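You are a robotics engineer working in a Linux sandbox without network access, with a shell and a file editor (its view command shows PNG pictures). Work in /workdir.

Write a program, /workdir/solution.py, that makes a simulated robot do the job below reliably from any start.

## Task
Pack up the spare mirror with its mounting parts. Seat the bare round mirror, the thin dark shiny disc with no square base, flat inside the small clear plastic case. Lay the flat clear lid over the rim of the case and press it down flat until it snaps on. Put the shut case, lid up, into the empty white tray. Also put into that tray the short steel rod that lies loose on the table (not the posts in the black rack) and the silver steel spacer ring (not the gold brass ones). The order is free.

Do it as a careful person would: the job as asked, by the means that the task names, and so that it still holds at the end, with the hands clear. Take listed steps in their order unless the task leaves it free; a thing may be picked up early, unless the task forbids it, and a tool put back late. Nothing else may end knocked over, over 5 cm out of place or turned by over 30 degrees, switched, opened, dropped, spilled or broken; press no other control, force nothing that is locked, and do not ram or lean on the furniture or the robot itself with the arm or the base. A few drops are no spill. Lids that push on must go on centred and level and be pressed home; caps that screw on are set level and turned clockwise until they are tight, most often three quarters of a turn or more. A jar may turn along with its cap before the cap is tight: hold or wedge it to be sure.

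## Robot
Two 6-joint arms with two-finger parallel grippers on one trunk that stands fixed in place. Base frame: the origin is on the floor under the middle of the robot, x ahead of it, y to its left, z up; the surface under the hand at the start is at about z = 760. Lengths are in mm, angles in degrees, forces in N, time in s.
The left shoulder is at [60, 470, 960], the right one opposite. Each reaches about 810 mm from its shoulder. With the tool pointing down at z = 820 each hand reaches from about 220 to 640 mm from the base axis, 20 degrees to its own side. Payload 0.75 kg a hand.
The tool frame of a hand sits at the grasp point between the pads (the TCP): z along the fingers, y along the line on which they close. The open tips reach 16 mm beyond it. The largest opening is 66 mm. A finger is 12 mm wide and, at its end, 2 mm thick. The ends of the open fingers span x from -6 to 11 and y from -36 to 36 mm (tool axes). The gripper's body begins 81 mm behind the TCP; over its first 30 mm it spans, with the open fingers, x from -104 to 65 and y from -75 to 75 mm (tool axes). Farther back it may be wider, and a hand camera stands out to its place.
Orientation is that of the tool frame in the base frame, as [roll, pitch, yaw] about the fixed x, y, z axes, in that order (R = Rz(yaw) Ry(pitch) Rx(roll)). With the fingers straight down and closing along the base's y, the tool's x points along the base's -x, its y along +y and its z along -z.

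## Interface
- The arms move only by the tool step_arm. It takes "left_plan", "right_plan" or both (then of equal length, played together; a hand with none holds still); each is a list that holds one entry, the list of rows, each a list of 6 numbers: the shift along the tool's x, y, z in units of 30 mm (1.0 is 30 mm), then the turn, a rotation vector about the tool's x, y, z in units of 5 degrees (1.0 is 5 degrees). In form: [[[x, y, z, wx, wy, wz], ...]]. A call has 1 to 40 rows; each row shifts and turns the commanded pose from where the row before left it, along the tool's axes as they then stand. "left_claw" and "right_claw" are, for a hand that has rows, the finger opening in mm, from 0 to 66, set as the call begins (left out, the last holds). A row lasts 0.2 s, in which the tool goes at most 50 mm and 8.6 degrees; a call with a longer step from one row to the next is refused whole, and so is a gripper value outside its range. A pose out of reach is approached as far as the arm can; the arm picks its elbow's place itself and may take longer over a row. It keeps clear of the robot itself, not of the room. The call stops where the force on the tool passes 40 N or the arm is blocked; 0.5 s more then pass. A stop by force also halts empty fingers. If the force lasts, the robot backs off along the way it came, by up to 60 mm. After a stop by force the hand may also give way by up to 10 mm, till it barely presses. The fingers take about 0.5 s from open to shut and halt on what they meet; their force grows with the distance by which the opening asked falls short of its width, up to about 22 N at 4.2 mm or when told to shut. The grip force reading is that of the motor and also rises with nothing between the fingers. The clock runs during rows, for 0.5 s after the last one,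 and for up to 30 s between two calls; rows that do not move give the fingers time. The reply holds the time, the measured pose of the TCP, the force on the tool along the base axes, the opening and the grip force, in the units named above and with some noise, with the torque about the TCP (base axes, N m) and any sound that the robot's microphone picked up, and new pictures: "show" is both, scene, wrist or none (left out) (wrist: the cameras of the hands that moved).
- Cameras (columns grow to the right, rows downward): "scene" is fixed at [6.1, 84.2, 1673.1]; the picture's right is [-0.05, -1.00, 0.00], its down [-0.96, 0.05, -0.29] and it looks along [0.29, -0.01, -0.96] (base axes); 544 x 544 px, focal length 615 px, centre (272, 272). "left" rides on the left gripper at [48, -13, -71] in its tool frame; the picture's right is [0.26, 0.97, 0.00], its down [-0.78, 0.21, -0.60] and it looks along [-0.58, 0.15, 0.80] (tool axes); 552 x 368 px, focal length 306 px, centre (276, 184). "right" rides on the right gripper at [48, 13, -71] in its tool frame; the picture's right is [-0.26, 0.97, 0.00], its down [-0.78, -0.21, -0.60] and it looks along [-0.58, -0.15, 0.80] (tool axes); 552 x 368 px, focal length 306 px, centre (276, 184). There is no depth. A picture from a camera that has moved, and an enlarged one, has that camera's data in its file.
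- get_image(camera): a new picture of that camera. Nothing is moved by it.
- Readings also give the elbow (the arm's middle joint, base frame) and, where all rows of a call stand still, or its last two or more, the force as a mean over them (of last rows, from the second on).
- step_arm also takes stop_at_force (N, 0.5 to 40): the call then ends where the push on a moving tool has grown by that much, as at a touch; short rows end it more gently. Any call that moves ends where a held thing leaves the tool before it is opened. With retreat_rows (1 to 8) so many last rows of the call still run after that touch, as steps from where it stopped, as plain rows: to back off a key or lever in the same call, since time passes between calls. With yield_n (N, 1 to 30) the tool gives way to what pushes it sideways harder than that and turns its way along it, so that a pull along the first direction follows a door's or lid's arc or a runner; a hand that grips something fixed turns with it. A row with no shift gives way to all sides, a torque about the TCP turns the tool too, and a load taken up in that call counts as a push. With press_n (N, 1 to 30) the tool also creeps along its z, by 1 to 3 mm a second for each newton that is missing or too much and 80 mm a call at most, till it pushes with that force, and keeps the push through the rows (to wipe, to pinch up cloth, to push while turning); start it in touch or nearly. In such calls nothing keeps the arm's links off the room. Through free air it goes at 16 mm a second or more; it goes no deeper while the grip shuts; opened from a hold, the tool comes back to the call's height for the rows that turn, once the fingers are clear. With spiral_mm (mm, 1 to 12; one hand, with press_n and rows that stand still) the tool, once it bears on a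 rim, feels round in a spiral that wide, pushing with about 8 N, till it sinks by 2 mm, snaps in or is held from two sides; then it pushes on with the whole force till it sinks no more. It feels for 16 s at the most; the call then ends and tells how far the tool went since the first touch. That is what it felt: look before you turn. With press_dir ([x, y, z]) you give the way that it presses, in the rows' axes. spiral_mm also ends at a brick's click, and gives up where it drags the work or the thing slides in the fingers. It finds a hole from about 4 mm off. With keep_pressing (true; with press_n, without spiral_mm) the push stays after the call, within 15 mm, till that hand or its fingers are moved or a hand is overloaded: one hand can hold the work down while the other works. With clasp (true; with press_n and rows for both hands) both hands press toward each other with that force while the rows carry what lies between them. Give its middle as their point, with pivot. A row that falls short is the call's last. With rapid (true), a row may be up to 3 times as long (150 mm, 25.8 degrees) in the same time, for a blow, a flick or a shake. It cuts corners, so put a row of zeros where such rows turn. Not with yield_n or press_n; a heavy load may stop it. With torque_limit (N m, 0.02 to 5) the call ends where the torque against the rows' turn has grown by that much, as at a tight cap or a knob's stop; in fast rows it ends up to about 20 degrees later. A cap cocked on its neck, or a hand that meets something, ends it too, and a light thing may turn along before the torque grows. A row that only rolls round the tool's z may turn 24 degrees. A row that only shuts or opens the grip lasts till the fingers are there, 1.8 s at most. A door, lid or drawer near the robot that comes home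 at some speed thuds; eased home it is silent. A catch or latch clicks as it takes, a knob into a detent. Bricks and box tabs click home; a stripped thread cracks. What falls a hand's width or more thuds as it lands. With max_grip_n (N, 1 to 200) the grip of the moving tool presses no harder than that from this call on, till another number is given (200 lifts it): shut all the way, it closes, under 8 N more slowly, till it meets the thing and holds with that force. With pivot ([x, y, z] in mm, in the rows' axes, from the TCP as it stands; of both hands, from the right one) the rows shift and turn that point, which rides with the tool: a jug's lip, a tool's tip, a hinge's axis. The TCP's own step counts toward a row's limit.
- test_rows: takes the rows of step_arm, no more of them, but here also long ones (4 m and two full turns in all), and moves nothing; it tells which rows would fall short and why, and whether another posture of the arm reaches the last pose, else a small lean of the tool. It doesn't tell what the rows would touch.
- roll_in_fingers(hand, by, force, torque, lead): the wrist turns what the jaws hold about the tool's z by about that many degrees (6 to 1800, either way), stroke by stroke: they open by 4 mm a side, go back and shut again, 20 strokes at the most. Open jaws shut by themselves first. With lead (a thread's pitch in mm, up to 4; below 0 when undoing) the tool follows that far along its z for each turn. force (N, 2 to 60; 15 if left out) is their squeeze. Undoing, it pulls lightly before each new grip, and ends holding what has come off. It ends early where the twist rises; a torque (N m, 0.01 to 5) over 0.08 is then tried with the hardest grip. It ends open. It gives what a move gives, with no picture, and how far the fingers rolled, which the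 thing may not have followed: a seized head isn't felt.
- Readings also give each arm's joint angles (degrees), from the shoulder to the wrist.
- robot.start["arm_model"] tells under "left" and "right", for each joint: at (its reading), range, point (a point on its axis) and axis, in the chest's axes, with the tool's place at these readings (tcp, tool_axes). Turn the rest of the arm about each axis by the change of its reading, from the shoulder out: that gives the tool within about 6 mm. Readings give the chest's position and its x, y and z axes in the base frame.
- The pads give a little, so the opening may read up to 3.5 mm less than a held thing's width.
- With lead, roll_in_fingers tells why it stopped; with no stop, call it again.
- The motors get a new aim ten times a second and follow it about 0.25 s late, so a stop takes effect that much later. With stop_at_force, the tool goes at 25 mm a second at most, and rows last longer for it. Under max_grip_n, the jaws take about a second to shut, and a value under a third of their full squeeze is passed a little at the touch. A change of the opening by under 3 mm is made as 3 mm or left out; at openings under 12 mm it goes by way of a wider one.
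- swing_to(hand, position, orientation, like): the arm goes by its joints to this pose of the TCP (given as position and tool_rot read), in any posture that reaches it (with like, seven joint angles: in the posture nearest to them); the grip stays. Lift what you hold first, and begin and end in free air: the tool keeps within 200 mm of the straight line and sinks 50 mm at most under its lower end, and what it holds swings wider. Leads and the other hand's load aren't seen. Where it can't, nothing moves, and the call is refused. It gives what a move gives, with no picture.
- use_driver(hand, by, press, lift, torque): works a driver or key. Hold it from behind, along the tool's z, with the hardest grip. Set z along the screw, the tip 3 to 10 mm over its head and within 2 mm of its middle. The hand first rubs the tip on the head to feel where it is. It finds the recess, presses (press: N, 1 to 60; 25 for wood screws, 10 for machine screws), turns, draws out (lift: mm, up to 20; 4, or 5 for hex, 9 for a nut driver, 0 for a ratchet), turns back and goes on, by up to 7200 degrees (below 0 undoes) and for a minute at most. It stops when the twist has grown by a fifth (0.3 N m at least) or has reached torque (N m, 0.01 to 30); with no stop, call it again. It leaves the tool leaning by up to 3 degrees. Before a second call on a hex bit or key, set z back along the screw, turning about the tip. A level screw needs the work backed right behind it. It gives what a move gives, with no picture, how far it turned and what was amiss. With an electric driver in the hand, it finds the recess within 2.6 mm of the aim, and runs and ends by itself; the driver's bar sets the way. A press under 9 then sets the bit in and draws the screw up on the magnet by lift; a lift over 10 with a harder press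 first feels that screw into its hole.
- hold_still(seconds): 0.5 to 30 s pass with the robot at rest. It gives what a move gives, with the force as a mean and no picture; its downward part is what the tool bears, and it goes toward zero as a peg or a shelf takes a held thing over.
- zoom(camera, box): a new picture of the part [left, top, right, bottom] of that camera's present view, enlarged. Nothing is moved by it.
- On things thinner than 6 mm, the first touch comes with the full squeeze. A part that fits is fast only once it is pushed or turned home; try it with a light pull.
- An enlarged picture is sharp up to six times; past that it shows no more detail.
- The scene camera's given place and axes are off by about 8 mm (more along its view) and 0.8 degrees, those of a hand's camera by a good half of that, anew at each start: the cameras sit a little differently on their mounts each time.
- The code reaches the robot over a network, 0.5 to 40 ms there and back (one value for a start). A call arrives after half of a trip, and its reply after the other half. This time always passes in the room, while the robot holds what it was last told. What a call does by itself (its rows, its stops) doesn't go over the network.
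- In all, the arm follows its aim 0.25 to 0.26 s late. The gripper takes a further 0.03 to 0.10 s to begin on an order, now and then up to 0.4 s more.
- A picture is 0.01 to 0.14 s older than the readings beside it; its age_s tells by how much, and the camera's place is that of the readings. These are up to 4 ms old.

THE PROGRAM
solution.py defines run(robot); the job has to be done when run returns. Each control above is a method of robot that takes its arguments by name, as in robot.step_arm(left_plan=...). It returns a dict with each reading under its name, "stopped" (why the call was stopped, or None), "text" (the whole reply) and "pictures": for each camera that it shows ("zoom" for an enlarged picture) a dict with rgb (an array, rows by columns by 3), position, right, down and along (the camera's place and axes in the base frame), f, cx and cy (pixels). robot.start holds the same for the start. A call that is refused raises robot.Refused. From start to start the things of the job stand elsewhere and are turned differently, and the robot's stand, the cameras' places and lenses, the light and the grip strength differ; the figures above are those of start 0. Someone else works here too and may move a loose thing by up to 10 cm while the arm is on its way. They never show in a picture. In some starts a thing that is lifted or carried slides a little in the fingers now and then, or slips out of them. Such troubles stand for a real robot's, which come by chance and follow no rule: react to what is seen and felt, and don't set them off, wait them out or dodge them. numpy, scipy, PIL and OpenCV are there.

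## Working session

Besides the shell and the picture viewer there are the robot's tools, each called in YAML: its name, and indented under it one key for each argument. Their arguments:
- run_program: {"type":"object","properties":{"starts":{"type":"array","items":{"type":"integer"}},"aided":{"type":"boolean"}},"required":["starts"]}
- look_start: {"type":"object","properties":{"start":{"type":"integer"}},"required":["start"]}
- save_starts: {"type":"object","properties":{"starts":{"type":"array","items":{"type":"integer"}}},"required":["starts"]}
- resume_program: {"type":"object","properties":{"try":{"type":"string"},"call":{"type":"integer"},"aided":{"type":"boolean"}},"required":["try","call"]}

Start 0 reads:
t: 0.0
left_position: [376.1, 331.9, 1011.0]
left_tool_rot: [179.8, -0.6, 179.9]
left_force: [-0.6, 0.3, -0.4]
left_moment: [0.01, -0.01, 0.02]
left_width: 66.1
left_finger_force: 0.0
left_joint angles: [23.6, -1.5, 0.0, 101.3, 0.1, 81.0, 23.4]
left_elbow: [107.0, 449.0, 1261.0]
right_position: [352.0, -33.8, 962.0]
right_tool_rot: [-179.3, -0.4, -180.0]
right_force: [-0.5, -0.3, -1.0]
right_moment: [0.0, -0.02, 0.01]
right_width: 66.1
right_finger_force: 0.1
right_joint angles: [56.2, 36.9, 0.0, 53.5, 0.0, 90.4, 56.2]
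right_elbow: [187.1, -281.0, 1164.1]
chest position: [-0.0, -0.1, 960.0]
chest axes: [[1.0, -0.0002, 0.0], [0.0002, 1.0, 0.0], [0.0, 0.0, 1.0]]
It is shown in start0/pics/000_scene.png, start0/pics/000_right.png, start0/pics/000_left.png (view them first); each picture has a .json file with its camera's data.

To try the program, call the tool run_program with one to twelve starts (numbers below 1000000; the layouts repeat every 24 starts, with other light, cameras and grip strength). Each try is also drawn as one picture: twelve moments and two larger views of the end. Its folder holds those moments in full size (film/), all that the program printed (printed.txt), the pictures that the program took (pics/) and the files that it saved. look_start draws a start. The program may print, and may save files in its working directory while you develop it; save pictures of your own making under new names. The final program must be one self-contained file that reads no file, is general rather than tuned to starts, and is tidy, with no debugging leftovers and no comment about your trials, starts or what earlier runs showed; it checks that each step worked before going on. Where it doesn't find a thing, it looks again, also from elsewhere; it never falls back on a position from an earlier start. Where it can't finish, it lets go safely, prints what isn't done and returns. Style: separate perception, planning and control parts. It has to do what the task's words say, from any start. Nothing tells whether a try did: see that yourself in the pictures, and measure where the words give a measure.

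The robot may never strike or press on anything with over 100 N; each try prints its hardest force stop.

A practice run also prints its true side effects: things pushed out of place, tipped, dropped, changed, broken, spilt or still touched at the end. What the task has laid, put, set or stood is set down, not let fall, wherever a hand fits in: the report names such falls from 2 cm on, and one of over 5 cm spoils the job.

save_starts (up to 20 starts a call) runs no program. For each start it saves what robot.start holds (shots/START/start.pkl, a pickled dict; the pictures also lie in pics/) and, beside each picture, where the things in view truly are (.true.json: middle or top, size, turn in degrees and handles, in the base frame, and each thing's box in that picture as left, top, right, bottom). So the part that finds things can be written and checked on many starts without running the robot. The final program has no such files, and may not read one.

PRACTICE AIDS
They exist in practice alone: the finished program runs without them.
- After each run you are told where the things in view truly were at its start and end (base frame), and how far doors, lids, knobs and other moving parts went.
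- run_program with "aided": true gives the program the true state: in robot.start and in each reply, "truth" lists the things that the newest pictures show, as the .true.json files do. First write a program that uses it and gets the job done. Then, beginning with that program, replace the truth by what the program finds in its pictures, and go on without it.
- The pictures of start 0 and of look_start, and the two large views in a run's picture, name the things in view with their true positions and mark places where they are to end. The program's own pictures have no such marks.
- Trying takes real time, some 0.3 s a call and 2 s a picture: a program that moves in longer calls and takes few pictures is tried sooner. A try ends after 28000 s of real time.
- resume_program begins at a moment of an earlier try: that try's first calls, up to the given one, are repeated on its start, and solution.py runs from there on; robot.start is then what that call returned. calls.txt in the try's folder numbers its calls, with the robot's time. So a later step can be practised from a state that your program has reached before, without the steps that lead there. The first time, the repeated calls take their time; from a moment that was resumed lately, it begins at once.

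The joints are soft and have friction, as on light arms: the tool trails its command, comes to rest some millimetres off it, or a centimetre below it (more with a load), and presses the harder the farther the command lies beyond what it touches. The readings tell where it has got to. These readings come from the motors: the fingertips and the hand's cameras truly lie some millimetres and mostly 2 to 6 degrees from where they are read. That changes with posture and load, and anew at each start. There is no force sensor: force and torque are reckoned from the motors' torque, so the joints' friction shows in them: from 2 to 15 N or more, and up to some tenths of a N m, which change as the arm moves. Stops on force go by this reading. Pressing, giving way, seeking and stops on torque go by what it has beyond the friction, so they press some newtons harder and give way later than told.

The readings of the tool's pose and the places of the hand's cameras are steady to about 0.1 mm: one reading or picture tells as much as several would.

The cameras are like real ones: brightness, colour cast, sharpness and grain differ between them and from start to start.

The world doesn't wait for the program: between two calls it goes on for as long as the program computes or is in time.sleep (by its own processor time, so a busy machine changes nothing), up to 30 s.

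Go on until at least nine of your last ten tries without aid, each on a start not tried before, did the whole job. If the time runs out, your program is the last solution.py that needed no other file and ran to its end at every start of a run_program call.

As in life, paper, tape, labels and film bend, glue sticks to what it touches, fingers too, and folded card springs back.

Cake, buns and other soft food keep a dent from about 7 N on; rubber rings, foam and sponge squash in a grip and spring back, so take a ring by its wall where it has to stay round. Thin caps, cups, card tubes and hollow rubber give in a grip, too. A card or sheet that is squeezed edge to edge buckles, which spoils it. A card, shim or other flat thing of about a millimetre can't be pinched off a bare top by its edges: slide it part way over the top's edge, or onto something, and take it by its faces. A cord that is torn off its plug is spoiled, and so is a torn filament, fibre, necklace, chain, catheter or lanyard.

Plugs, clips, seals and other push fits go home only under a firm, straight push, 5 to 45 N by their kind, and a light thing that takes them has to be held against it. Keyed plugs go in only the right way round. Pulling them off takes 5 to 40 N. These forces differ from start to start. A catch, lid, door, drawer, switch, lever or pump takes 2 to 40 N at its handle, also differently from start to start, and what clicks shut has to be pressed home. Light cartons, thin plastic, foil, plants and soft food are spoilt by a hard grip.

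```bash
cd /workdir; ls -laR . | head -50; cat start0/pics/*.json; nproc; free -g; python3 -c "import cv2, scipy, numpy; print(cv2.__version__, scipy.__version__, numpy.__version__)"; python3 --version; pip list 2>/dev/null
```

```text
.:
total 16
drwxr-xr-x  4 agent agent 4096 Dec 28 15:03 .
drwxr-xr-x 22 root  root  4096 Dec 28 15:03 ..
drwxr-xr-x  2 agent agent 4096 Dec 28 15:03 pics
drwxr-xr-x  3 agent agent 4096 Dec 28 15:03 start0

./pics:
total 8
drwxr-xr-x 2 agent agent 4096 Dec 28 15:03 .
drwxr-xr-x 4 agent agent 4096 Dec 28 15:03 ..

./start0:
total 12
drwxr-xr-x 3 agent agent 4096 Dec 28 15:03 .
drwxr-xr-x 4 agent agent 4096 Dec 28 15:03 ..
drwxr-xr-x 2 agent agent 4096 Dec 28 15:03 pics

./start0/pics:
total 984
drwxr-xr-x 2 agent agent   4096 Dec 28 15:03 .
drwxr-xr-x 3 agent agent   4096 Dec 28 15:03 ..
-rw-r--r-- 1 agent agent    196 Jan  1  1970 000_left.json
-rw-r--r-- 1 agent agent 307863 Jan  1  1970 000_left.png
-rw-r--r-- 1 agent agent    197 Jan  1  1970 000_right.json
-rw-r--r-- 1 agent agent 256679 Jan  1  1970 000_right.png
-rw-r--r-- 1 agent agent    193 Jan  1  1970 000_scene.json
-rw-r--r-- 1 agent agent 414912 Jan  1  1970 000_scene.png
{"position": [328.1, 319.3, 1082.1], "right": [-0.2544, 0.9671, 0.0052], "down": [0.7817, 0.2025, 0.5898], "along": [0.5694, 0.1541, -0.8075], "f": 305.7, "cx": 276.0, "cy": 184.0, "age_s": 0.044}{"position": [304.0, -20.1, 1032.7], "right": [0.2568, 0.9664, -0.0136], "down": [0.7788, -0.1985, 0.595], "along": [0.5722, -0.1635, -0.8036], "f": 305.7, "cx": 276.0, "cy": 184.0, "age_s": 0.028}{"position": [6.1, 84.2, 1673.1], "right": [-0.0514, -0.9987, 0.0], "down": [-0.957, 0.0493, -0.2859], "along": [0.2855, -0.0147, -0.9583], "f": 614.7, "cx": 272.0, "cy": 272.0, "age_s": 0.032}2
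               total        used        free      shared  buff/cache   available
Mem:               3           0           3           0           0           3
Swap:              0           0           0
4.12.0 1.16.1 2.3.5
Python 3.13.15
```

View /workdir/start0/pics/000_scene.png

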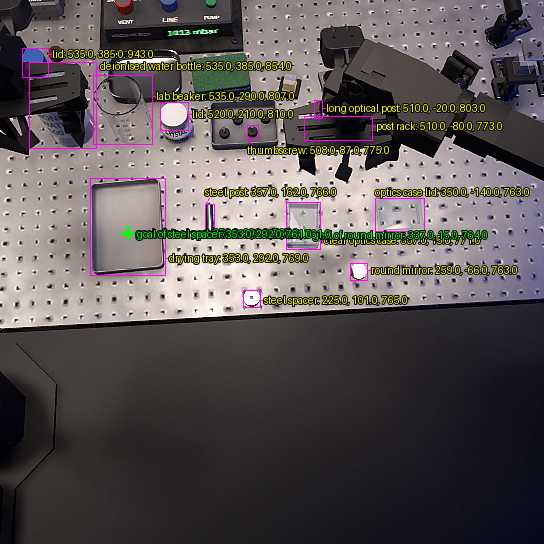

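View /workdir/start0/pics/000_right.png

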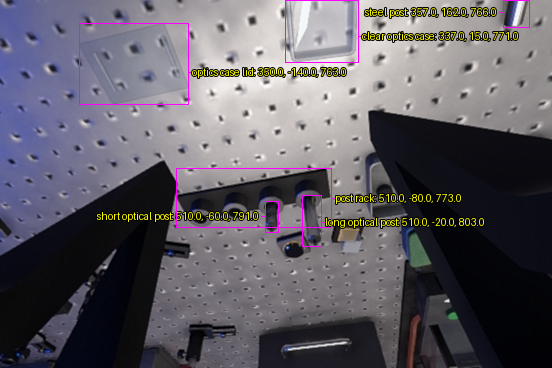

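View /workdir/start0/pics/000_left.png

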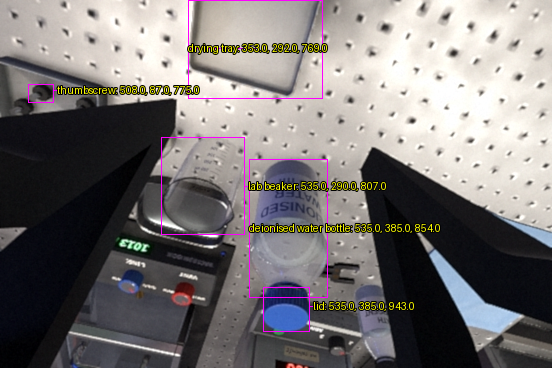

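save_starts:
  starts: [0,1,2,3,4,5,6,7,8,9,10,11,12,13,14,15,16,17,18,19]

```text
shots/0: start.pkl, pics/000_scene.true.json, pics/000_right.true.json, pics/000_left.true.json
shots/1: start.pkl, pics/000_scene.true.json, pics/000_right.true.json, pics/000_left.true.json
shots/2: start.pkl, pics/000_scene.true.json, pics/000_right.true.json, pics/000_left.true.json
shots/3: start.pkl, pics/000_scene.true.json, pics/000_right.true.json, pics/000_left.true.json
shots/4: start.pkl, pics/000_scene.true.json, pics/000_right.true.json, pics/000_left.true.json
shots/5: start.pkl, pics/000_scene.true.json, pics/000_right.true.json, pics/000_left.true.json
shots/6: start.pkl, pics/000_scene.true.json, pics/000_right.true.json, pics/000_left.true.json
shots/7: start.pkl, pics/000_scene.true.json, pics/000_right.true.json, pics/000_left.true.json
shots/8: start.pkl, pics/000_scene.true.json, pics/000_right.true.json, pics/000_left.true.json
shots/9: start.pkl, pics/000_scene.true.json, pics/000_right.true.json, pics/000_left.true.json
shots/10: start.pkl, pics/000_scene.true.json, pics/000_right.true.json, pics/000_left.true.json
shots/11: start.pkl, pics/000_scene.true.json, pics/000_right.true.json, pics/000_left.true.json
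shots/12: start.pkl, pics/000_scene.true.json, pics/000_right.true.json, pics/000_left.true.json
shots/13: start.pkl, pics/000_scene.true.json, pics/000_right.true.json, pics/000_left.true.json
shots/14: start.pkl, pics/000_scene.true.json, pics/000_right.true.json, pics/000_left.true.json
shots/15: start.pkl, pics/000_scene.true.json, pics/000_right.true.json, pics/000_left.true.json
shots/16: start.pkl, pics/000_scene.true.json, pics/000_right.true.json, pics/000_left.true.json
shots/17: start.pkl, pics/000_scene.true.json, pics/000_right.true.json, pics/000_left.true.json
shots/18: start.pkl, pics/000_scene.true.json, pics/000_right.true.json, pics/000_left.true.json
shots/19: start.pkl, pics/000_scene.true.json, pics/000_right.true.json, pics/000_left.true.json
```

```bash
cd /workdir; ls -R shots/0; python3 -c "
import json,pickle
d=json.load(open('shots/0/pics/000_scene.true.json'))
print(type(d))
if isinstance(d,dict):
    for k,v in d.items():
        if isinstance(v,list):
            print(k)
            for e in v: print('  ',e)
        else: print(k,v)
else:
    for e in d: print(e)
s=pickle.load(open('shots/0/start.pkl','rb'))
for k,v in s.items():
    if k!='pictures': print(k,':',v)
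    else:
        for c,p in v.items(): print(c,{a:(b if a!='rgb' else (b.shape,b.dtype)) for a,b in p.items()})
"
```

```text
shots/0:
pics
start.pkl

shots/0/pics:
000_left.json
000_left.png
000_left.true.json
000_right.json
000_right.png
000_right.true.json
000_scene.json
000_scene.png
000_scene.true.json
<class 'dict'>
time_s 0.0
things
   {'name': 'round mirror', 'centre': [259.0, -66.0, 763.0], 'size': [25.0, 25.0, 6.0], 'yaw': -166.0, 'tilt': 0, 'foot_top_z': [760.0, 766.0], 'box': [350, 263, 367, 280]}
   {'name': 'edge case', 'top': [337.0, 15.0, 764.0], 'size': [64.0, 44.0], 'yaw': -5.0}
   {'name': 'clear optics case', 'centre': [337.0, 15.0, 771.0], 'size': [70.0, 50.0, 22.0], 'yaw': -5.0, 'tilt': 0, 'foot_top_z': [760.0, 782.0], 'box': [286, 202, 320, 249]}
   {'name': 'drying tray', 'top': [353.0, 292.0, 761.0], 'size': [138.0, 98.0], 'yaw': -178.0}
   {'name': 'steel post', 'centre': [357.0, 162.0, 766.0], 'size': [13.0, 50.0, 13.0], 'yaw': 91.0, 'tilt': 0, 'foot_top_z': [760.0, 773.0], 'box': [205, 204, 214, 236]}
   {'name': 'drying tray', 'centre': [353.0, 292.0, 769.0], 'size': [150.0, 110.0, 18.0], 'yaw': -178.0, 'tilt': 0, 'foot_top_z': [760.0, 778.0], 'box': [90, 178, 165, 275]}
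   {'name': 'steel spacer', 'centre': [225.0, 101.0, 765.0], 'size': [25.0, 25.0, 11.0], 'yaw': -66.0, 'tilt': 0, 'foot_top_z': [760.0, 771.0], 'box': [243, 290, 260, 307]}
   {'name': 'lid', 'centre': [535.0, 385.0, 943.0], 'size': [36.0, 36.0, 16.0], 'yaw': -90.0, 'tilt': 0, 'foot_top_z': [935.0, 951.0], 'box': [22, 48, 48, 77]}
   {'name': 'long optical post', 'centre': [510.0, -20.0, 803.0], 'size': [13.0, 13.0, 75.0], 'yaw': -90.0, 'tilt': 0, 'foot_top_z': [766.0, 841.0], 'box': [314, 100, 322, 118]}
   {'name': 'optics case lid', 'centre': [350.0, -140.0, 763.0], 'size': [72.0, 52.0, 7.0], 'yaw': -90.0, 'tilt': 0, 'foot_top_z': [760.0, 767.0], 'box': [375, 198, 424, 231]}
   {'name': 'short optical post', 'centre': [510.0, -60.0, 791.0], 'size': [13.0, 13.0, 50.0], 'yaw': -90.0, 'tilt': 0, 'foot_top_z': [766.0, 816.0]}
   {'name': 'deionised water bottle', 'centre': [535.0, 385.0, 854.0], 'size': [74.0, 74.0, 188.0], 'yaw': -90.0, 'tilt': 0, 'foot_top_z': [760.0, 948.0], 'box': [29, 62, 96, 148]}
   {'name': 'post rack', 'centre': [510.0, -80.0, 773.0], 'size': [170.0, 40.0, 26.0], 'yaw': -90.0, 'tilt': 0, 'foot_top_z': [760.0, 786.0], 'box': [304, 116, 372, 140]}
   {'name': 'lab beaker', 'centre': [535.0, 290.0, 807.0], 'size': [75.0, 71.0, 95.0], 'yaw': -90.0, 'tilt': 0, 'foot_top_z': [760.0, 855.0], 'box': [93, 75, 152, 144]}
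   {'name': 'thumbscrew', 'centre': [508.0, 87.0, 775.0], 'size': [18.0, 18.0, 22.0], 'yaw': -90.0, 'tilt': 0, 'foot_top_z': [764.0, 786.0], 'box': [247, 125, 258, 138]}
   {'name': 'lid', 'centre': [520.0, 210.0, 810.0], 'size': [44.0, 44.0, 13.0], 'yaw': -90.0, 'tilt': 0, 'foot_top_z': [803.0, 816.0], 'box': [160, 102, 188, 130]}
stopped : None
text : t: 0.0
left_position: [376.1, 331.9, 1011.0]
left_tool_rot: [179.8, -0.6, 179.9]
left_force: [-0.6, 0.3, -0.4]
left_moment: [0.01, -0.01, 0.02]
left_width: 66.1
left_finger_force: 0.0
left_joint angles: [23.6, -1.5, 0.0, 101.3, 0.1, 81.0, 23.4]
left_elbow: [107.0, 449.0, 1261.0]
right_position: [352.0, -33.8, 962.0]
right_tool_rot: [-179.3, -0.4, -180.0]
right_force: [-0.5, -0.3, -1.0]
right_moment: [0.0, -0.02, 0.01]
right_width: 66.1
right_finger_force: 0.1
right_joint angles: [56.2, 36.9, 0.0, 53.5, 0.0, 90.4, 56.2]
right_elbow: [187.1, -281.0, 1164.1]
chest position: [-0.0, -0.1, 960.0]
chest axes: [[1.0, -0.0002, 0.0], [0.0002, 1.0, 0.0], [0.0, 0.0, 1.0]]
t : 0.0
left_position : [376.1, 331.9, 1011.0]
left_tool_rot : [179.8, -0.6, 179.9]
left_force : [-0.6, 0.3, -0.4]
left_moment : [0.01, -0.01, 0.02]
left_width : 66.1
left_finger_force : 0.0
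left_joint angles : [23.6, -1.5, 0.0, 101.3, 0.1, 81.0, 23.4]
left_elbow : [107.0, 449.0, 1261.0]
right_position : [352.0, -33.8, 962.0]
right_tool_rot : [-179.3, -0.4, -180.0]
right_force : [-0.5, -0.3, -1.0]
right_moment : [0.0, -0.02, 0.01]
right_width : 66.1
right_finger_force : 0.1
right_joint angles : [56.2, 36.9, 0.0, 53.5, 0.0, 90.4, 56.2]
right_elbow : [187.1, -281.0, 1164.1]
chest position : [-0.0, -0.1, 960.0]
chest axes : [[1.0, -0.0002, 0.0], [0.0002, 1.0, 0.0], [0.0, 0.0, 1.0]]
scene {'position': array([   6.1,   84.2, 1673.1]), 'right': array([-0.0514, -0.9987,  0.    ]), 'down': array([-0.957 ,  0.0493, -0.2859]), 'along': array([ 0.2855, -0.0147, -0.9583]), 'f': 614.7, 'cx': 272.0, 'cy': 272.0, 'age_s': 0.032, 'rgb': ((544, 544, 3), dtype('uint8'))}
right {'position': array([ 304. ,  -20.1, 1032.7]), 'right': array([ 0.2568,  0.9664, -0.0136]), 'down': array([ 0.7788, -0.1985,  0.595 ]), 'along': array([ 0.5722, -0.1635, -0.8036]), 'f': 305.7, 'cx': 276.0, 'cy': 184.0, 'age_s': 0.028, 'rgb': ((368, 552, 3), dtype('uint8'))}
left {'position': array([ 328.1,  319.3, 1082.1]), 'right': array([-0.2544,  0.9671,  0.0052]), 'down': array([0.7817, 0.2025, 0.5898]), 'along': array([ 0.5694,  0.1541, -0.8075]), 'f': 305.7, 'cx': 276.0, 'cy': 184.0, 'age_s': 0.044, 'rgb': ((368, 552, 3), dtype('uint8'))}
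arm_model : {'left': {'at': [23.56, -1.54, 0.0, 101.26, 0.08, 80.97, 23.44], 'range': [[-175.0, 175.0], [-104.0, 70.0], [0.0, 0.0], [2.0, 178.0], [-175.0, 175.0], [-105.0, 126.0], [-175.0, 175.0]], 'point': [[60.0, 470.0, -48.0], [60.0, 470.0, 0.0], [60.0, 470.0, 0.0], [107.2, 449.4, 301.5], [287.9, 370.6, 267.7], [378.2, 331.2, 250.9], [377.0, 331.6, 146.1]], 'axis': [[0.0, 0.0, -1.0], [0.3998, 0.9166, 0.0], [0.0, 0.0, 0.0], [0.3998, 0.9166, 0.0], [-0.9035, 0.394, 0.1687], [0.3995, 0.9167, -0.0013], [0.0115, -0.0036, 0.9999]], 'slides': [False, False, False, False, False, False, False], 'tcp': [376.0, 331.9, 51.1], 'tool_axes': [[-0.9999, 0.0012, 0.0107], [0.0012, 1.0, 0.0036], [-0.0107, 0.0036, -0.9999]]}, 'right': {'at': [56.22, 36.91, 0.0, 53.5, 0.0, 90.4, 56.19], 'range': [[-175.0, 175.0], [-104.0, 70.0], [0.0, 0.0], [2.0, 178.0], [-175.0, 175.0], [-105.0, 126.0], [-175.0, 175.0]], 'point': [[60.0, -470.0, -48.1], [60.0, -470.0, 0.0], [60.0, -470.0, 0.0], [186.7, -280.7, 204.1], [297.9, -114.5, 202.7], [353.5, -31.3, 202.0], [352.7, -32.6, 97.2]], 'axis': [[0.0, 0.0, 1.0], [-0.8311, 0.5561, 0.0], [0.0, 0.0, 0.0], [-0.8311, 0.5561, 0.0], [0.5561, 0.8311, -0.0072], [-0.8311, 0.5561, 0.0], [-0.0079, -0.0118, -0.9999]], 'slides': [False, False, False, False, False, False, False], 'tcp': [352.0, -33.7, 2.2], 'tool_axes': [[-1.0, 0.0004, 0.0071], [0.0003, 0.9999, -0.0118], [-0.0071, -0.0118, -0.9999]]}}
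```

save_starts:
  starts: [20,21,22,23,24,25,26,27,28,29,30,31,32,33,34,35,36,37,38,39]

```text
shots/20: start.pkl, pics/000_scene.true.json, pics/000_right.true.json, pics/000_left.true.json
shots/21: start.pkl, pics/000_scene.true.json, pics/000_right.true.json, pics/000_left.true.json
shots/22: start.pkl, pics/000_scene.true.json, pics/000_right.true.json, pics/000_left.true.json
shots/23: start.pkl, pics/000_scene.true.json, pics/000_right.true.json, pics/000_left.true.json
shots/24: start.pkl, pics/000_scene.true.json, pics/000_right.true.json, pics/000_left.true.json
shots/25: start.pkl, pics/000_scene.true.json, pics/000_right.true.json, pics/000_left.true.json
shots/26: start.pkl, pics/000_scene.true.json, pics/000_right.true.json, pics/000_left.true.json
shots/27: start.pkl, pics/000_scene.true.json, pics/000_right.true.json, pics/000_left.true.json
shots/28: start.pkl, pics/000_scene.true.json, pics/000_right.true.json, pics/000_left.true.json
shots/29: start.pkl, pics/000_scene.true.json, pics/000_right.true.json, pics/000_left.true.json
shots/30: start.pkl, pics/000_scene.true.json, pics/000_right.true.json, pics/000_left.true.json
shots/31: start.pkl, pics/000_scene.true.json, pics/000_right.true.json, pics/000_left.true.json
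shots/32: start.pkl, pics/000_scene.true.json, pics/000_right.true.json, pics/000_left.true.json
shots/33: start.pkl, pics/000_scene.true.json, pics/000_right.true.json, pics/000_left.true.json
shots/34: start.pkl, pics/000_scene.true.json, pics/000_right.true.json, pics/000_left.true.json
shots/35: start.pkl, pics/000_scene.true.json, pics/000_right.true.json, pics/000_left.true.json
shots/36: start.pkl, pics/000_scene.true.json, pics/000_right.true.json, pics/000_left.true.json
shots/37: start.pkl, pics/000_scene.true.json, pics/000_right.true.json, pics/000_left.true.json
shots/38: start.pkl, pics/000_scene.true.json, pics/000_right.true.json, pics/000_left.true.json
shots/39: start.pkl, pics/000_scene.true.json, pics/000_right.true.json, pics/000_left.true.json
```

```bash
cd /workdir; mkdir -p tools; cat > tools/summ.py <<'E'
import json,pickle,numpy as np
names=['round mirror','clear optics case','optics case lid','steel post','steel spacer','drying tray']
alln={}
for i in range(40):
    s=pickle.load(open(f'shots/{i}/start.pkl','rb'))
    T={}
    for c in ['scene','left','right']:
        d=json.load(open(f'shots/{i}/pics/000_{c}.true.json'))
        for e in d['things']:
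            if 'centre' in e:
                T.setdefault(e['name'],e); alln.setdefault(e['name'],set()).add((i,tuple(e['centre'])))
    print(i,'L',s['left_position'],'R',s['right_position'],'cam',s['pictures']['scene']['position'],s['pictures']['scene']['f'])
    print('    ',' | '.join(f"{n.split()[-1]} {[int(x) for x in T[n]['centre']]} {[int(x) for x in T[n]['size']]} {int(T[n]['yaw'])}" if n in T else n+' NONE' for n in names))
for n,v in alln.items(): print(n,len(v))
E
python3 tools/summ.py
```

```text
0 L [376.1, 331.9, 1011.0] R [352.0, -33.8, 962.0] cam [   6.1   84.2 1673.1] 614.7
     mirror [259, -66, 763] [25, 25, 6] -166 | case [337, 15, 771] [70, 50, 22] -5 | lid [350, -140, 763] [72, 52, 7] -90 | post [357, 162, 766] [13, 50, 13] 91 | spacer [225, 101, 765] [25, 25, 11] -66 | tray [353, 292, 769] [150, 110, 18] -178
1 L [407.9, 288.9, 1045.6] R [343.1, -85.0, 1000.0] cam [  72.5  134.3 1662.6] 597.4
     mirror [229, -42, 763] [25, 25, 6] 43 | case [318, -22, 771] [70, 50, 22] -25 | lid [350, -140, 763] [72, 52, 7] -90 | post [416, 19, 766] [13, 50, 13] -70 | spacer [340, 49, 765] [25, 25, 11] 122 | tray [281, 209, 769] [150, 110, 18] -121
2 L [384.6, 230.6, 985.7] R [281.5, -69.0, 1081.7] cam [  28.8  129.6 1687.4] 565.4
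     mirror [229, -107, 763] [25, 25, 6] -36 | case [339, 78, 771] [70, 50, 22] -126 | optics case lid NONE | post [448, -49, 766] [13, 50, 13] -60 | spacer [278, 3, 765] [25, 25, 11] 42 | tray [392, 219, 769] [150, 110, 18] 86
3 L [426.8, 338.5, 996.8] R [353.3, -16.4, 961.8] cam [  67.5  -56.1 1668.9] 534.9
     mirror [258, -41, 763] [25, 25, 6] 148 | case [386, -26, 771] [70, 50, 22] -102 | lid [350, -140, 763] [72, 52, 7] -90 | post [456, 186, 766] [13, 50, 13] 174 | spacer [349, 55, 765] [25, 25, 11] 172 | tray [327, 306, 769] [150, 110, 18] 64
4 L [356.6, 218.2, 987.2] R [344.1, -83.6, 1035.6] cam [ -32.   169.8 1660.7] 619.0
     mirror [225, -63, 763] [25, 25, 6] -105 | case [378, -26, 771] [70, 50, 22] -163 | lid [350, -140, 763] [72, 52, 7] -90 | post [293, 143, 766] [13, 50, 13] -174 | spacer [391, 133, 765] [25, 25, 11] -174 | tray [393, 250, 769] [150, 110, 18] 12
5 L [400.5, 299.3, 1071.1] R [277.4, -84.4, 1049.5] cam [ 127.9  244.7 1638.7] 648.8
     mirror [317, -63, 763] [25, 25, 6] 11 | case [404, -46, 771] [70, 50, 22] 67 | lid [350, -140, 763] [72, 52, 7] -90 | post [352, 60, 766] [13, 50, 13] -100 | spacer [280, 62, 765] [25, 25, 11] 27 | tray [362, 221, 769] [150, 110, 18] 158
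6 L [362.2, 209.4, 1043.1] R [267.2, -112.0, 1074.3] cam [  86.9  223.8 1645.1] 636.7
     mirror [293, -100, 763] [25, 25, 6] 147 | case [424, -81, 771] [70, 50, 22] -93 | lid [350, -140, 763] [72, 52, 7] -90 | post [357, 80, 766] [13, 50, 13] 104 | spacer [291, 23, 765] [25, 25, 11] 114 | tray [380, 182, 769] [150, 110, 18] 168
7 L [333.2, 119.4, 1001.5] R [327.8, -133.9, 1012.1] cam [ 421.5  148.2 1670.3] 731.3
     mirror [295, -123, 763] [25, 25, 6] 90 | case [354, -45, 771] [70, 50, 22] 113 | lid [350, -190, 763] [72, 52, 7] -90 | post [447, -119, 766] [13, 50, 13] -117 | spacer [275, -16, 765] [25, 25, 11] -15 | tray [369, 181, 769] [150, 110, 18] -69
8 L [308.4, 175.1, 1061.8] R [348.3, -62.2, 1002.6] cam [  43.8  105.7 1664.8] 601.5
     mirror [264, -108, 763] [25, 25, 6] 165 | case [345, 37, 771] [70, 50, 22] 119 | lid [350, -140, 763] [72, 52, 7] -90 | post [432, 52, 766] [13, 50, 13] -62 | spacer [239, 52, 765] [25, 25, 11] 60 | tray [331, 218, 769] [150, 110, 18] 0
9 L [379.4, 176.5, 988.4] R [273.8, -95.7, 1067.8] cam [ 294.2  119.4 1704.5] 735.9
     mirror [227, -60, 763] [25, 25, 6] -151 | case [394, 38, 771] [70, 50, 22] 70 | optics case lid NONE | post [447, -69, 766] [13, 50, 13] 138 | spacer [232, 11, 765] [25, 25, 11] -46 | tray [287, 187, 769] [150, 110, 18] -39
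10 L [433.2, 282.2, 992.8] R [339.6, -97.9, 1007.0] cam [ -45.    75.4 1669.4] 587.0
     mirror [227, -121, 763] [25, 25, 6] -150 | case [360, 32, 771] [70, 50, 22] -91 | lid [350, -140, 763] [72, 52, 7] -90 | post [442, 85, 766] [13, 50, 13] 56 | spacer [225, 170, 765] [25, 25, 11] -67 | tray [405, 207, 769] [150, 110, 18] 86
11 L [339.1, 285.6, 1065.0] R [344.3, -82.5, 990.1] cam [  92.1  185.8 1708.1] 547.3
     mirror [254, -101, 763] [25, 25, 6] 4 | case [418, -21, 771] [70, 50, 22] -49 | lid [350, -140, 763] [72, 52, 7] -90 | post [417, 99, 766] [13, 50, 13] 138 | spacer [218, 17, 765] [25, 25, 11] -73 | tray [322, 294, 769] [150, 110, 18] -8
12 L [320.5, 367.8, 1089.9] R [285.7, 48.0, 961.5] cam [-106.6  137.9 1986.6] 747.3
     mirror [222, 127, 763] [25, 25, 6] -2 | case [279, 22, 771] [70, 50, 22] -172 | lid [350, -90, 763] [72, 52, 7] -90 | post [414, 204, 766] [13, 50, 13] 173 | spacer [319, 120, 765] [25, 25, 11] -164 | tray [265, 345, 769] [150, 110, 18] 5
13 L [306.1, 373.4, 1021.7] R [288.4, 24.8, 961.5] cam [ 532.9  -16.1 1972. ] 747.3
     mirror [323, 98, 763] [25, 25, 6] 17 | case [393, 24, 771] [70, 50, 22] 106 | lid [350, -90, 763] [72, 52, 7] -90 | post [369, 180, 766] [13, 50, 13] -7 | spacer [242, 137, 765] [25, 25, 11] 173 | tray [309, 324, 769] [150, 110, 18] 70
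14 L [265.9, 116.1, 1067.5] R [342.8, -87.0, 1036.1] cam [ -85.4  -34.7 1631.8] 741.9
     mirror [242, -153, 763] [25, 25, 6] -47 | case [246, -77, 771] [70, 50, 22] 89 | lid [350, -140, 763] [72, 52, 7] -90 | post [383, -31, 766] [13, 50, 13] 138 | spacer [311, 85, 765] [25, 25, 11] 113 | tray [312, 203, 769] [150, 110, 18] 32
15 L [329.6, 129.6, 1024.1] R [326.3, -137.9, 1044.0] cam [  54.   -30.  1672.6] 647.3
     mirror [332, -69, 763] [25, 25, 6] 45 | case [272, -145, 771] [70, 50, 22] -58 | lid [350, -190, 763] [72, 52, 7] -90 | post [442, 21, 766] [13, 50, 13] -132 | spacer [319, 11, 765] [25, 25, 11] -80 | tray [312, 228, 769] [150, 110, 18] -120
16 L [352.2, 226.2, 1011.2] R [276.3, -89.0, 1069.2] cam [ 364.1   48.6 1650. ] 724.0
     mirror [284, -119, 763] [25, 25, 6] -135 | case [385, 4, 771] [70, 50, 22] -28 | lid [350, -140, 763] [72, 52, 7] -90 | post [304, 48, 766] [13, 50, 13] 167 | spacer [225, 179, 765] [25, 25, 11] 40 | tray [346, 167, 769] [150, 110, 18] -7
17 L [353.4, 326.8, 1071.7] R [352.9, -13.7, 961.3] cam [  -5.2  195.3 1619.8] 627.6
     mirror [285, 18, 763] [25, 25, 6] -115 | case [350, 88, 771] [70, 50, 22] -6 | lid [350, -90, 763] [72, 52, 7] -90 | post [431, 67, 766] [13, 50, 13] 119 | spacer [227, 65, 765] [25, 25, 11] -92 | tray [295, 279, 769] [150, 110, 18] 166
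18 L [427.4, 371.8, 1043.7] R [351.1, -39.0, 962.0] cam [  38.4  220.8 1683.3] 588.0
     mirror [242, 12, 763] [25, 25, 6] 46 | case [363, 0, 771] [70, 50, 22] -19 | lid [350, -140, 763] [72, 52, 7] -90 | post [448, 123, 766] [13, 50, 13] -152 | spacer [368, 169, 765] [25, 25, 11] 85 | tray [365, 279, 769] [150, 110, 18] 98
19 L [404.3, 271.0, 1041.6] R [283.5, -62.5, 1056.2] cam [ 277.9  257.2 1653.5] 640.9
     mirror [245, -4, 763] [25, 25, 6] 109 | case [425, -8, 771] [70, 50, 22] 178 | lid [350, -140, 763] [72, 52, 7] -90 | post [411, 60, 766] [13, 50, 13] 108 | spacer [314, 10, 765] [25, 25, 11] 46 | tray [368, 225, 769] [150, 110, 18] 175
20 L [454.3, 341.2, 1015.2] R [334.8, -114.7, 1048.0] cam [ 108.2   74.9 1704.6] 622.3
     mirror [256, -92, 763] [25, 25, 6] -144 | case [372, -35, 771] [70, 50, 22] -18 | lid [350, -190, 763] [72, 52, 7] -90 | post [309, 100, 766] [13, 50, 13] 58 | spacer [287, 7, 765] [25, 25, 11] -7 | tray [386, 259, 769] [150, 110, 18] 55
21 L [334.3, 116.5, 1018.7] R [310.6, -170.7, 1050.1] cam [  20.  -144.4 1623.1] 747.3
     mirror [246, 40, 763] [25, 25, 6] 171 | case [336, -38, 771] [70, 50, 22] 79 | lid [350, -190, 763] [72, 52, 7] -90 | post [447, -51, 766] [13, 50, 13] 103 | spacer [223, -118, 765] [25, 25, 11] -166 | tray [360, 115, 769] [150, 110, 18] 176
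22 L [378.1, 322.8, 1000.9] R [351.3, -42.4, 1011.9] cam [-201.2  219.  1989.7] 747.3
     mirror [247, -49, 763] [25, 25, 6] 132 | case [434, 21, 771] [70, 50, 22] 50 | lid [350, -90, 763] [72, 52, 7] -90 | post [314, 66, 766] [13, 50, 13] 41 | spacer [335, 211, 765] [25, 25, 11] -97 | tray [383, 333, 769] [150, 110, 18] -178
23 L [315.9, 160.7, 1067.1] R [343.7, -84.8, 1031.1] cam [ 117.5  -63.7 1619.7] 698.7
     mirror [294, -57, 763] [25, 25, 6] 159 | case [350, -20, 771] [70, 50, 22] -90 | lid [350, -140, 763] [72, 52, 7] -90 | post [433, 30, 766] [13, 50, 13] 23 | spacer [285, 58, 765] [25, 25, 11] -179 | tray [307, 190, 769] [150, 110, 18] -152
24 L [355.5, 285.2, 990.7] R [351.4, -44.3, 1011.2] cam [  12.5   70.2 1674.5] 647.6
     mirror [259, -66, 763] [25, 25, 6] -166 | case [337, 15, 771] [70, 50, 22] -5 | lid [350, -140, 763] [72, 52, 7] -90 | post [357, 162, 766] [13, 50, 13] 91 | spacer [225, 101, 765] [25, 25, 11] -66 | tray [353, 292, 769] [150, 110, 18] -178
25 L [367.3, 198.7, 1025.7] R [338.0, -106.0, 1030.7] cam [  97.7   95.2 1658.4] 663.4
     mirror [229, -42, 763] [25, 25, 6] 43 | case [318, -22, 771] [70, 50, 22] -25 | lid [350, -140, 763] [72, 52, 7] -90 | post [416, 19, 766] [13, 50, 13] -70 | spacer [340, 49, 765] [25, 25, 11] 122 | tray [281, 209, 769] [150, 110, 18] -121
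26 L [343.6, 239.0, 1038.5] R [345.4, -74.6, 963.2] cam [  33.2  205.  1679.2] 571.9
     mirror [229, -107, 763] [25, 25, 6] -36 | case [339, 78, 771] [70, 50, 22] -126 | lid [350, -140, 763] [72, 52, 7] -90 | post [448, -49, 766] [13, 50, 13] -60 | spacer [278, 3, 765] [25, 25, 11] 42 | tray [392, 219, 769] [150, 110, 18] 86
27 L [340.3, 243.7, 1086.2] R [353.0, -21.0, 962.0] cam [ 169.3  124.6 1708.2] 671.0
     mirror [258, -41, 763] [25, 25, 6] 148 | case [386, -26, 771] [70, 50, 22] -102 | lid [350, -140, 763] [72, 52, 7] -90 | post [456, 186, 766] [13, 50, 13] 174 | spacer [349, 55, 765] [25, 25, 11] 172 | tray [327, 306, 769] [150, 110, 18] 64
28 L [458.2, 377.4, 1035.8] R [345.1, -79.4, 998.0] cam [  14.   130.8 1704.7] 571.7
     mirror [225, -63, 763] [25, 25, 6] -105 | case [378, -26, 771] [70, 50, 22] -163 | lid [350, -140, 763] [72, 52, 7] -90 | post [293, 143, 766] [13, 50, 13] -174 | spacer [391, 133, 765] [25, 25, 11] -174 | tray [393, 250, 769] [150, 110, 18] 12
29 L [360.3, 211.7, 999.8] R [348.8, -57.2, 962.4] cam [ 100.6  139.6 1649.7] 646.4
     mirror [317, -63, 763] [25, 25, 6] 11 | case [404, -46, 771] [70, 50, 22] 67 | lid [350, -140, 763] [72, 52, 7] -90 | post [352, 60, 766] [13, 50, 13] -100 | spacer [280, 62, 765] [25, 25, 11] 27 | tray [362, 221, 769] [150, 110, 18] 158
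30 L [362.2, 209.3, 1029.2] R [343.5, -84.2, 1029.8] cam [  89.5   46.7 1665.2] 747.3
     mirror [293, -100, 763] [25, 25, 6] 147 | case [424, -81, 771] [70, 50, 22] -93 | lid [350, -140, 763] [72, 52, 7] -90 | post [357, 80, 766] [13, 50, 13] 104 | spacer [291, 23, 765] [25, 25, 11] 114 | tray [380, 182, 769] [150, 110, 18] 168
31 L [328.8, 132.1, 1059.8] R [317.2, -157.7, 1079.1] cam [  -5.8   71.9 1647.7] 747.3
     mirror [295, -123, 763] [25, 25, 6] 90 | case [354, -45, 771] [70, 50, 22] 113 | lid [350, -190, 763] [72, 52, 7] -90 | post [447, -119, 766] [13, 50, 13] -117 | spacer [275, -16, 765] [25, 25, 11] -15 | tray [369, 181, 769] [150, 110, 18] -69
32 L [360.1, 213.4, 1047.4] R [350.8, -43.7, 963.0] cam [ 115.1  183.6 2027.7] 747.3
     mirror [264, -108, 763] [25, 25, 6] 165 | case [345, 37, 771] [70, 50, 22] 119 | lid [350, -140, 763] [72, 52, 7] -90 | post [432, 52, 766] [13, 50, 13] -62 | spacer [239, 52, 765] [25, 25, 11] 60 | tray [331, 218, 769] [150, 110, 18] 0
33 L [342.0, 241.6, 1088.1] R [405.1, -103.0, 962.3] cam [ 159.4  168.2 1700.2] 689.4
     mirror [227, -60, 763] [25, 25, 6] -151 | case [394, 38, 771] [70, 50, 22] 70 | lid [350, -140, 763] [72, 52, 7] -90 | post [447, -69, 766] [13, 50, 13] 138 | spacer [232, 11, 765] [25, 25, 11] -46 | tray [287, 187, 769] [150, 110, 18] -39
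34 L [358.7, 216.0, 1064.9] R [278.2, -80.7, 1073.9] cam [  23.2   31.4 1690.9] 687.4
     mirror [227, -121, 763] [25, 25, 6] -149 | case [360, 32, 771] [70, 50, 22] -91 | lid [350, -140, 763] [72, 52, 7] -90 | post [442, 85, 766] [13, 50, 13] 56 | spacer [225, 170, 765] [25, 25, 11] -67 | tray [405, 207, 769] [150, 110, 18] 86
35 L [452.3, 350.8, 998.1] R [346.1, -75.0, 1004.2] cam [  60.5   10.6 1701.2] 524.2
     mirror [254, -101, 763] [25, 25, 6] 4 | case [418, -21, 771] [70, 50, 22] -49 | lid [350, -140, 763] [72, 52, 7] -90 | post [417, 99, 766] [13, 50, 13] 138 | spacer [218, 17, 765] [25, 25, 11] -73 | tray [322, 294, 769] [150, 110, 18] -8
36 L [350.8, 394.9, 1088.8] R [353.7, 11.9, 961.7] cam [  52.6  188.4 1670.3] 511.8
     mirror [222, 127, 763] [25, 25, 6] -2 | case [279, 22, 771] [70, 50, 22] -172 | lid [350, -90, 763] [72, 52, 7] -90 | post [414, 204, 766] [13, 50, 13] 173 | spacer [319, 120, 765] [25, 25, 11] -164 | tray [265, 345, 769] [150, 110, 18] 5
37 L [361.6, 396.7, 1091.3] R [353.2, 16.4, 960.7] cam [ -98.5  165.1 1971. ] 747.3
     mirror [323, 98, 763] [25, 25, 6] 17 | case [393, 24, 771] [70, 50, 22] 106 | lid [350, -90, 763] [72, 52, 7] -90 | post [369, 180, 766] [13, 50, 13] -7 | spacer [242, 137, 765] [25, 25, 11] 173 | tray [309, 324, 769] [150, 110, 18] 70
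38 L [261.1, 127.1, 1082.8] R [339.3, -100.1, 1031.7] cam [ 430.3  307.3 1990.2] 747.3
     mirror [242, -153, 763] [25, 25, 6] -47 | case [246, -77, 771] [70, 50, 22] 89 | lid [350, -140, 763] [72, 52, 7] -90 | post [383, -31, 766] [13, 50, 13] 138 | spacer [311, 85, 765] [25, 25, 11] 113 | tray [312, 203, 769] [150, 110, 18] 32
39 L [328.8, 131.5, 1044.8] R [318.4, -154.5, 1022.7] cam [ 137.7  113.5 1693.6] 719.3
     mirror [332, -69, 763] [25, 25, 6] 45 | case [272, -145, 771] [70, 50, 22] -58 | lid [350, -190, 763] [72, 52, 7] -90 | post [442, 21, 766] [13, 50, 13] -132 | spacer [319, 11, 765] [25, 25, 11] -80 | tray [312, 228, 769] [150, 110, 18] -120
round mirror 40
clear optics case 40
steel post 40
drying tray 40
steel spacer 40
lid 65
long optical post 34
optics case lid 38
short optical post 32
deionised water bottle 19
post rack 22
lab beaker 25
thumbscrew 53
upper mirror knob 25
crystal jar 22
screw tray 9
lower mirror knob 14
freshly glued mirror 2
```

```bash
cd /workdir; mkdir -p v; python3 -c "
import pickle,numpy as np,cv2
for k in range(2):
  ims=[]
  for i in range(12*k,12*k+12):
    s=pickle.load(open(f'shots/{i}/start.pkl','rb'))
    im=s['pictures']['scene']['rgb'][:400].copy()
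    cv2.putText(im,str(i),(5,390),0,0.8,(255,255,0),2)
    ims.append(im)
  M=np.vstack([np.hstack(ims[r*3:r*3+3]) for r in range(4)])
  cv2.imwrite(f'v/m{k}.png',M[...,::-1])
"
```

```text
(no output)
```

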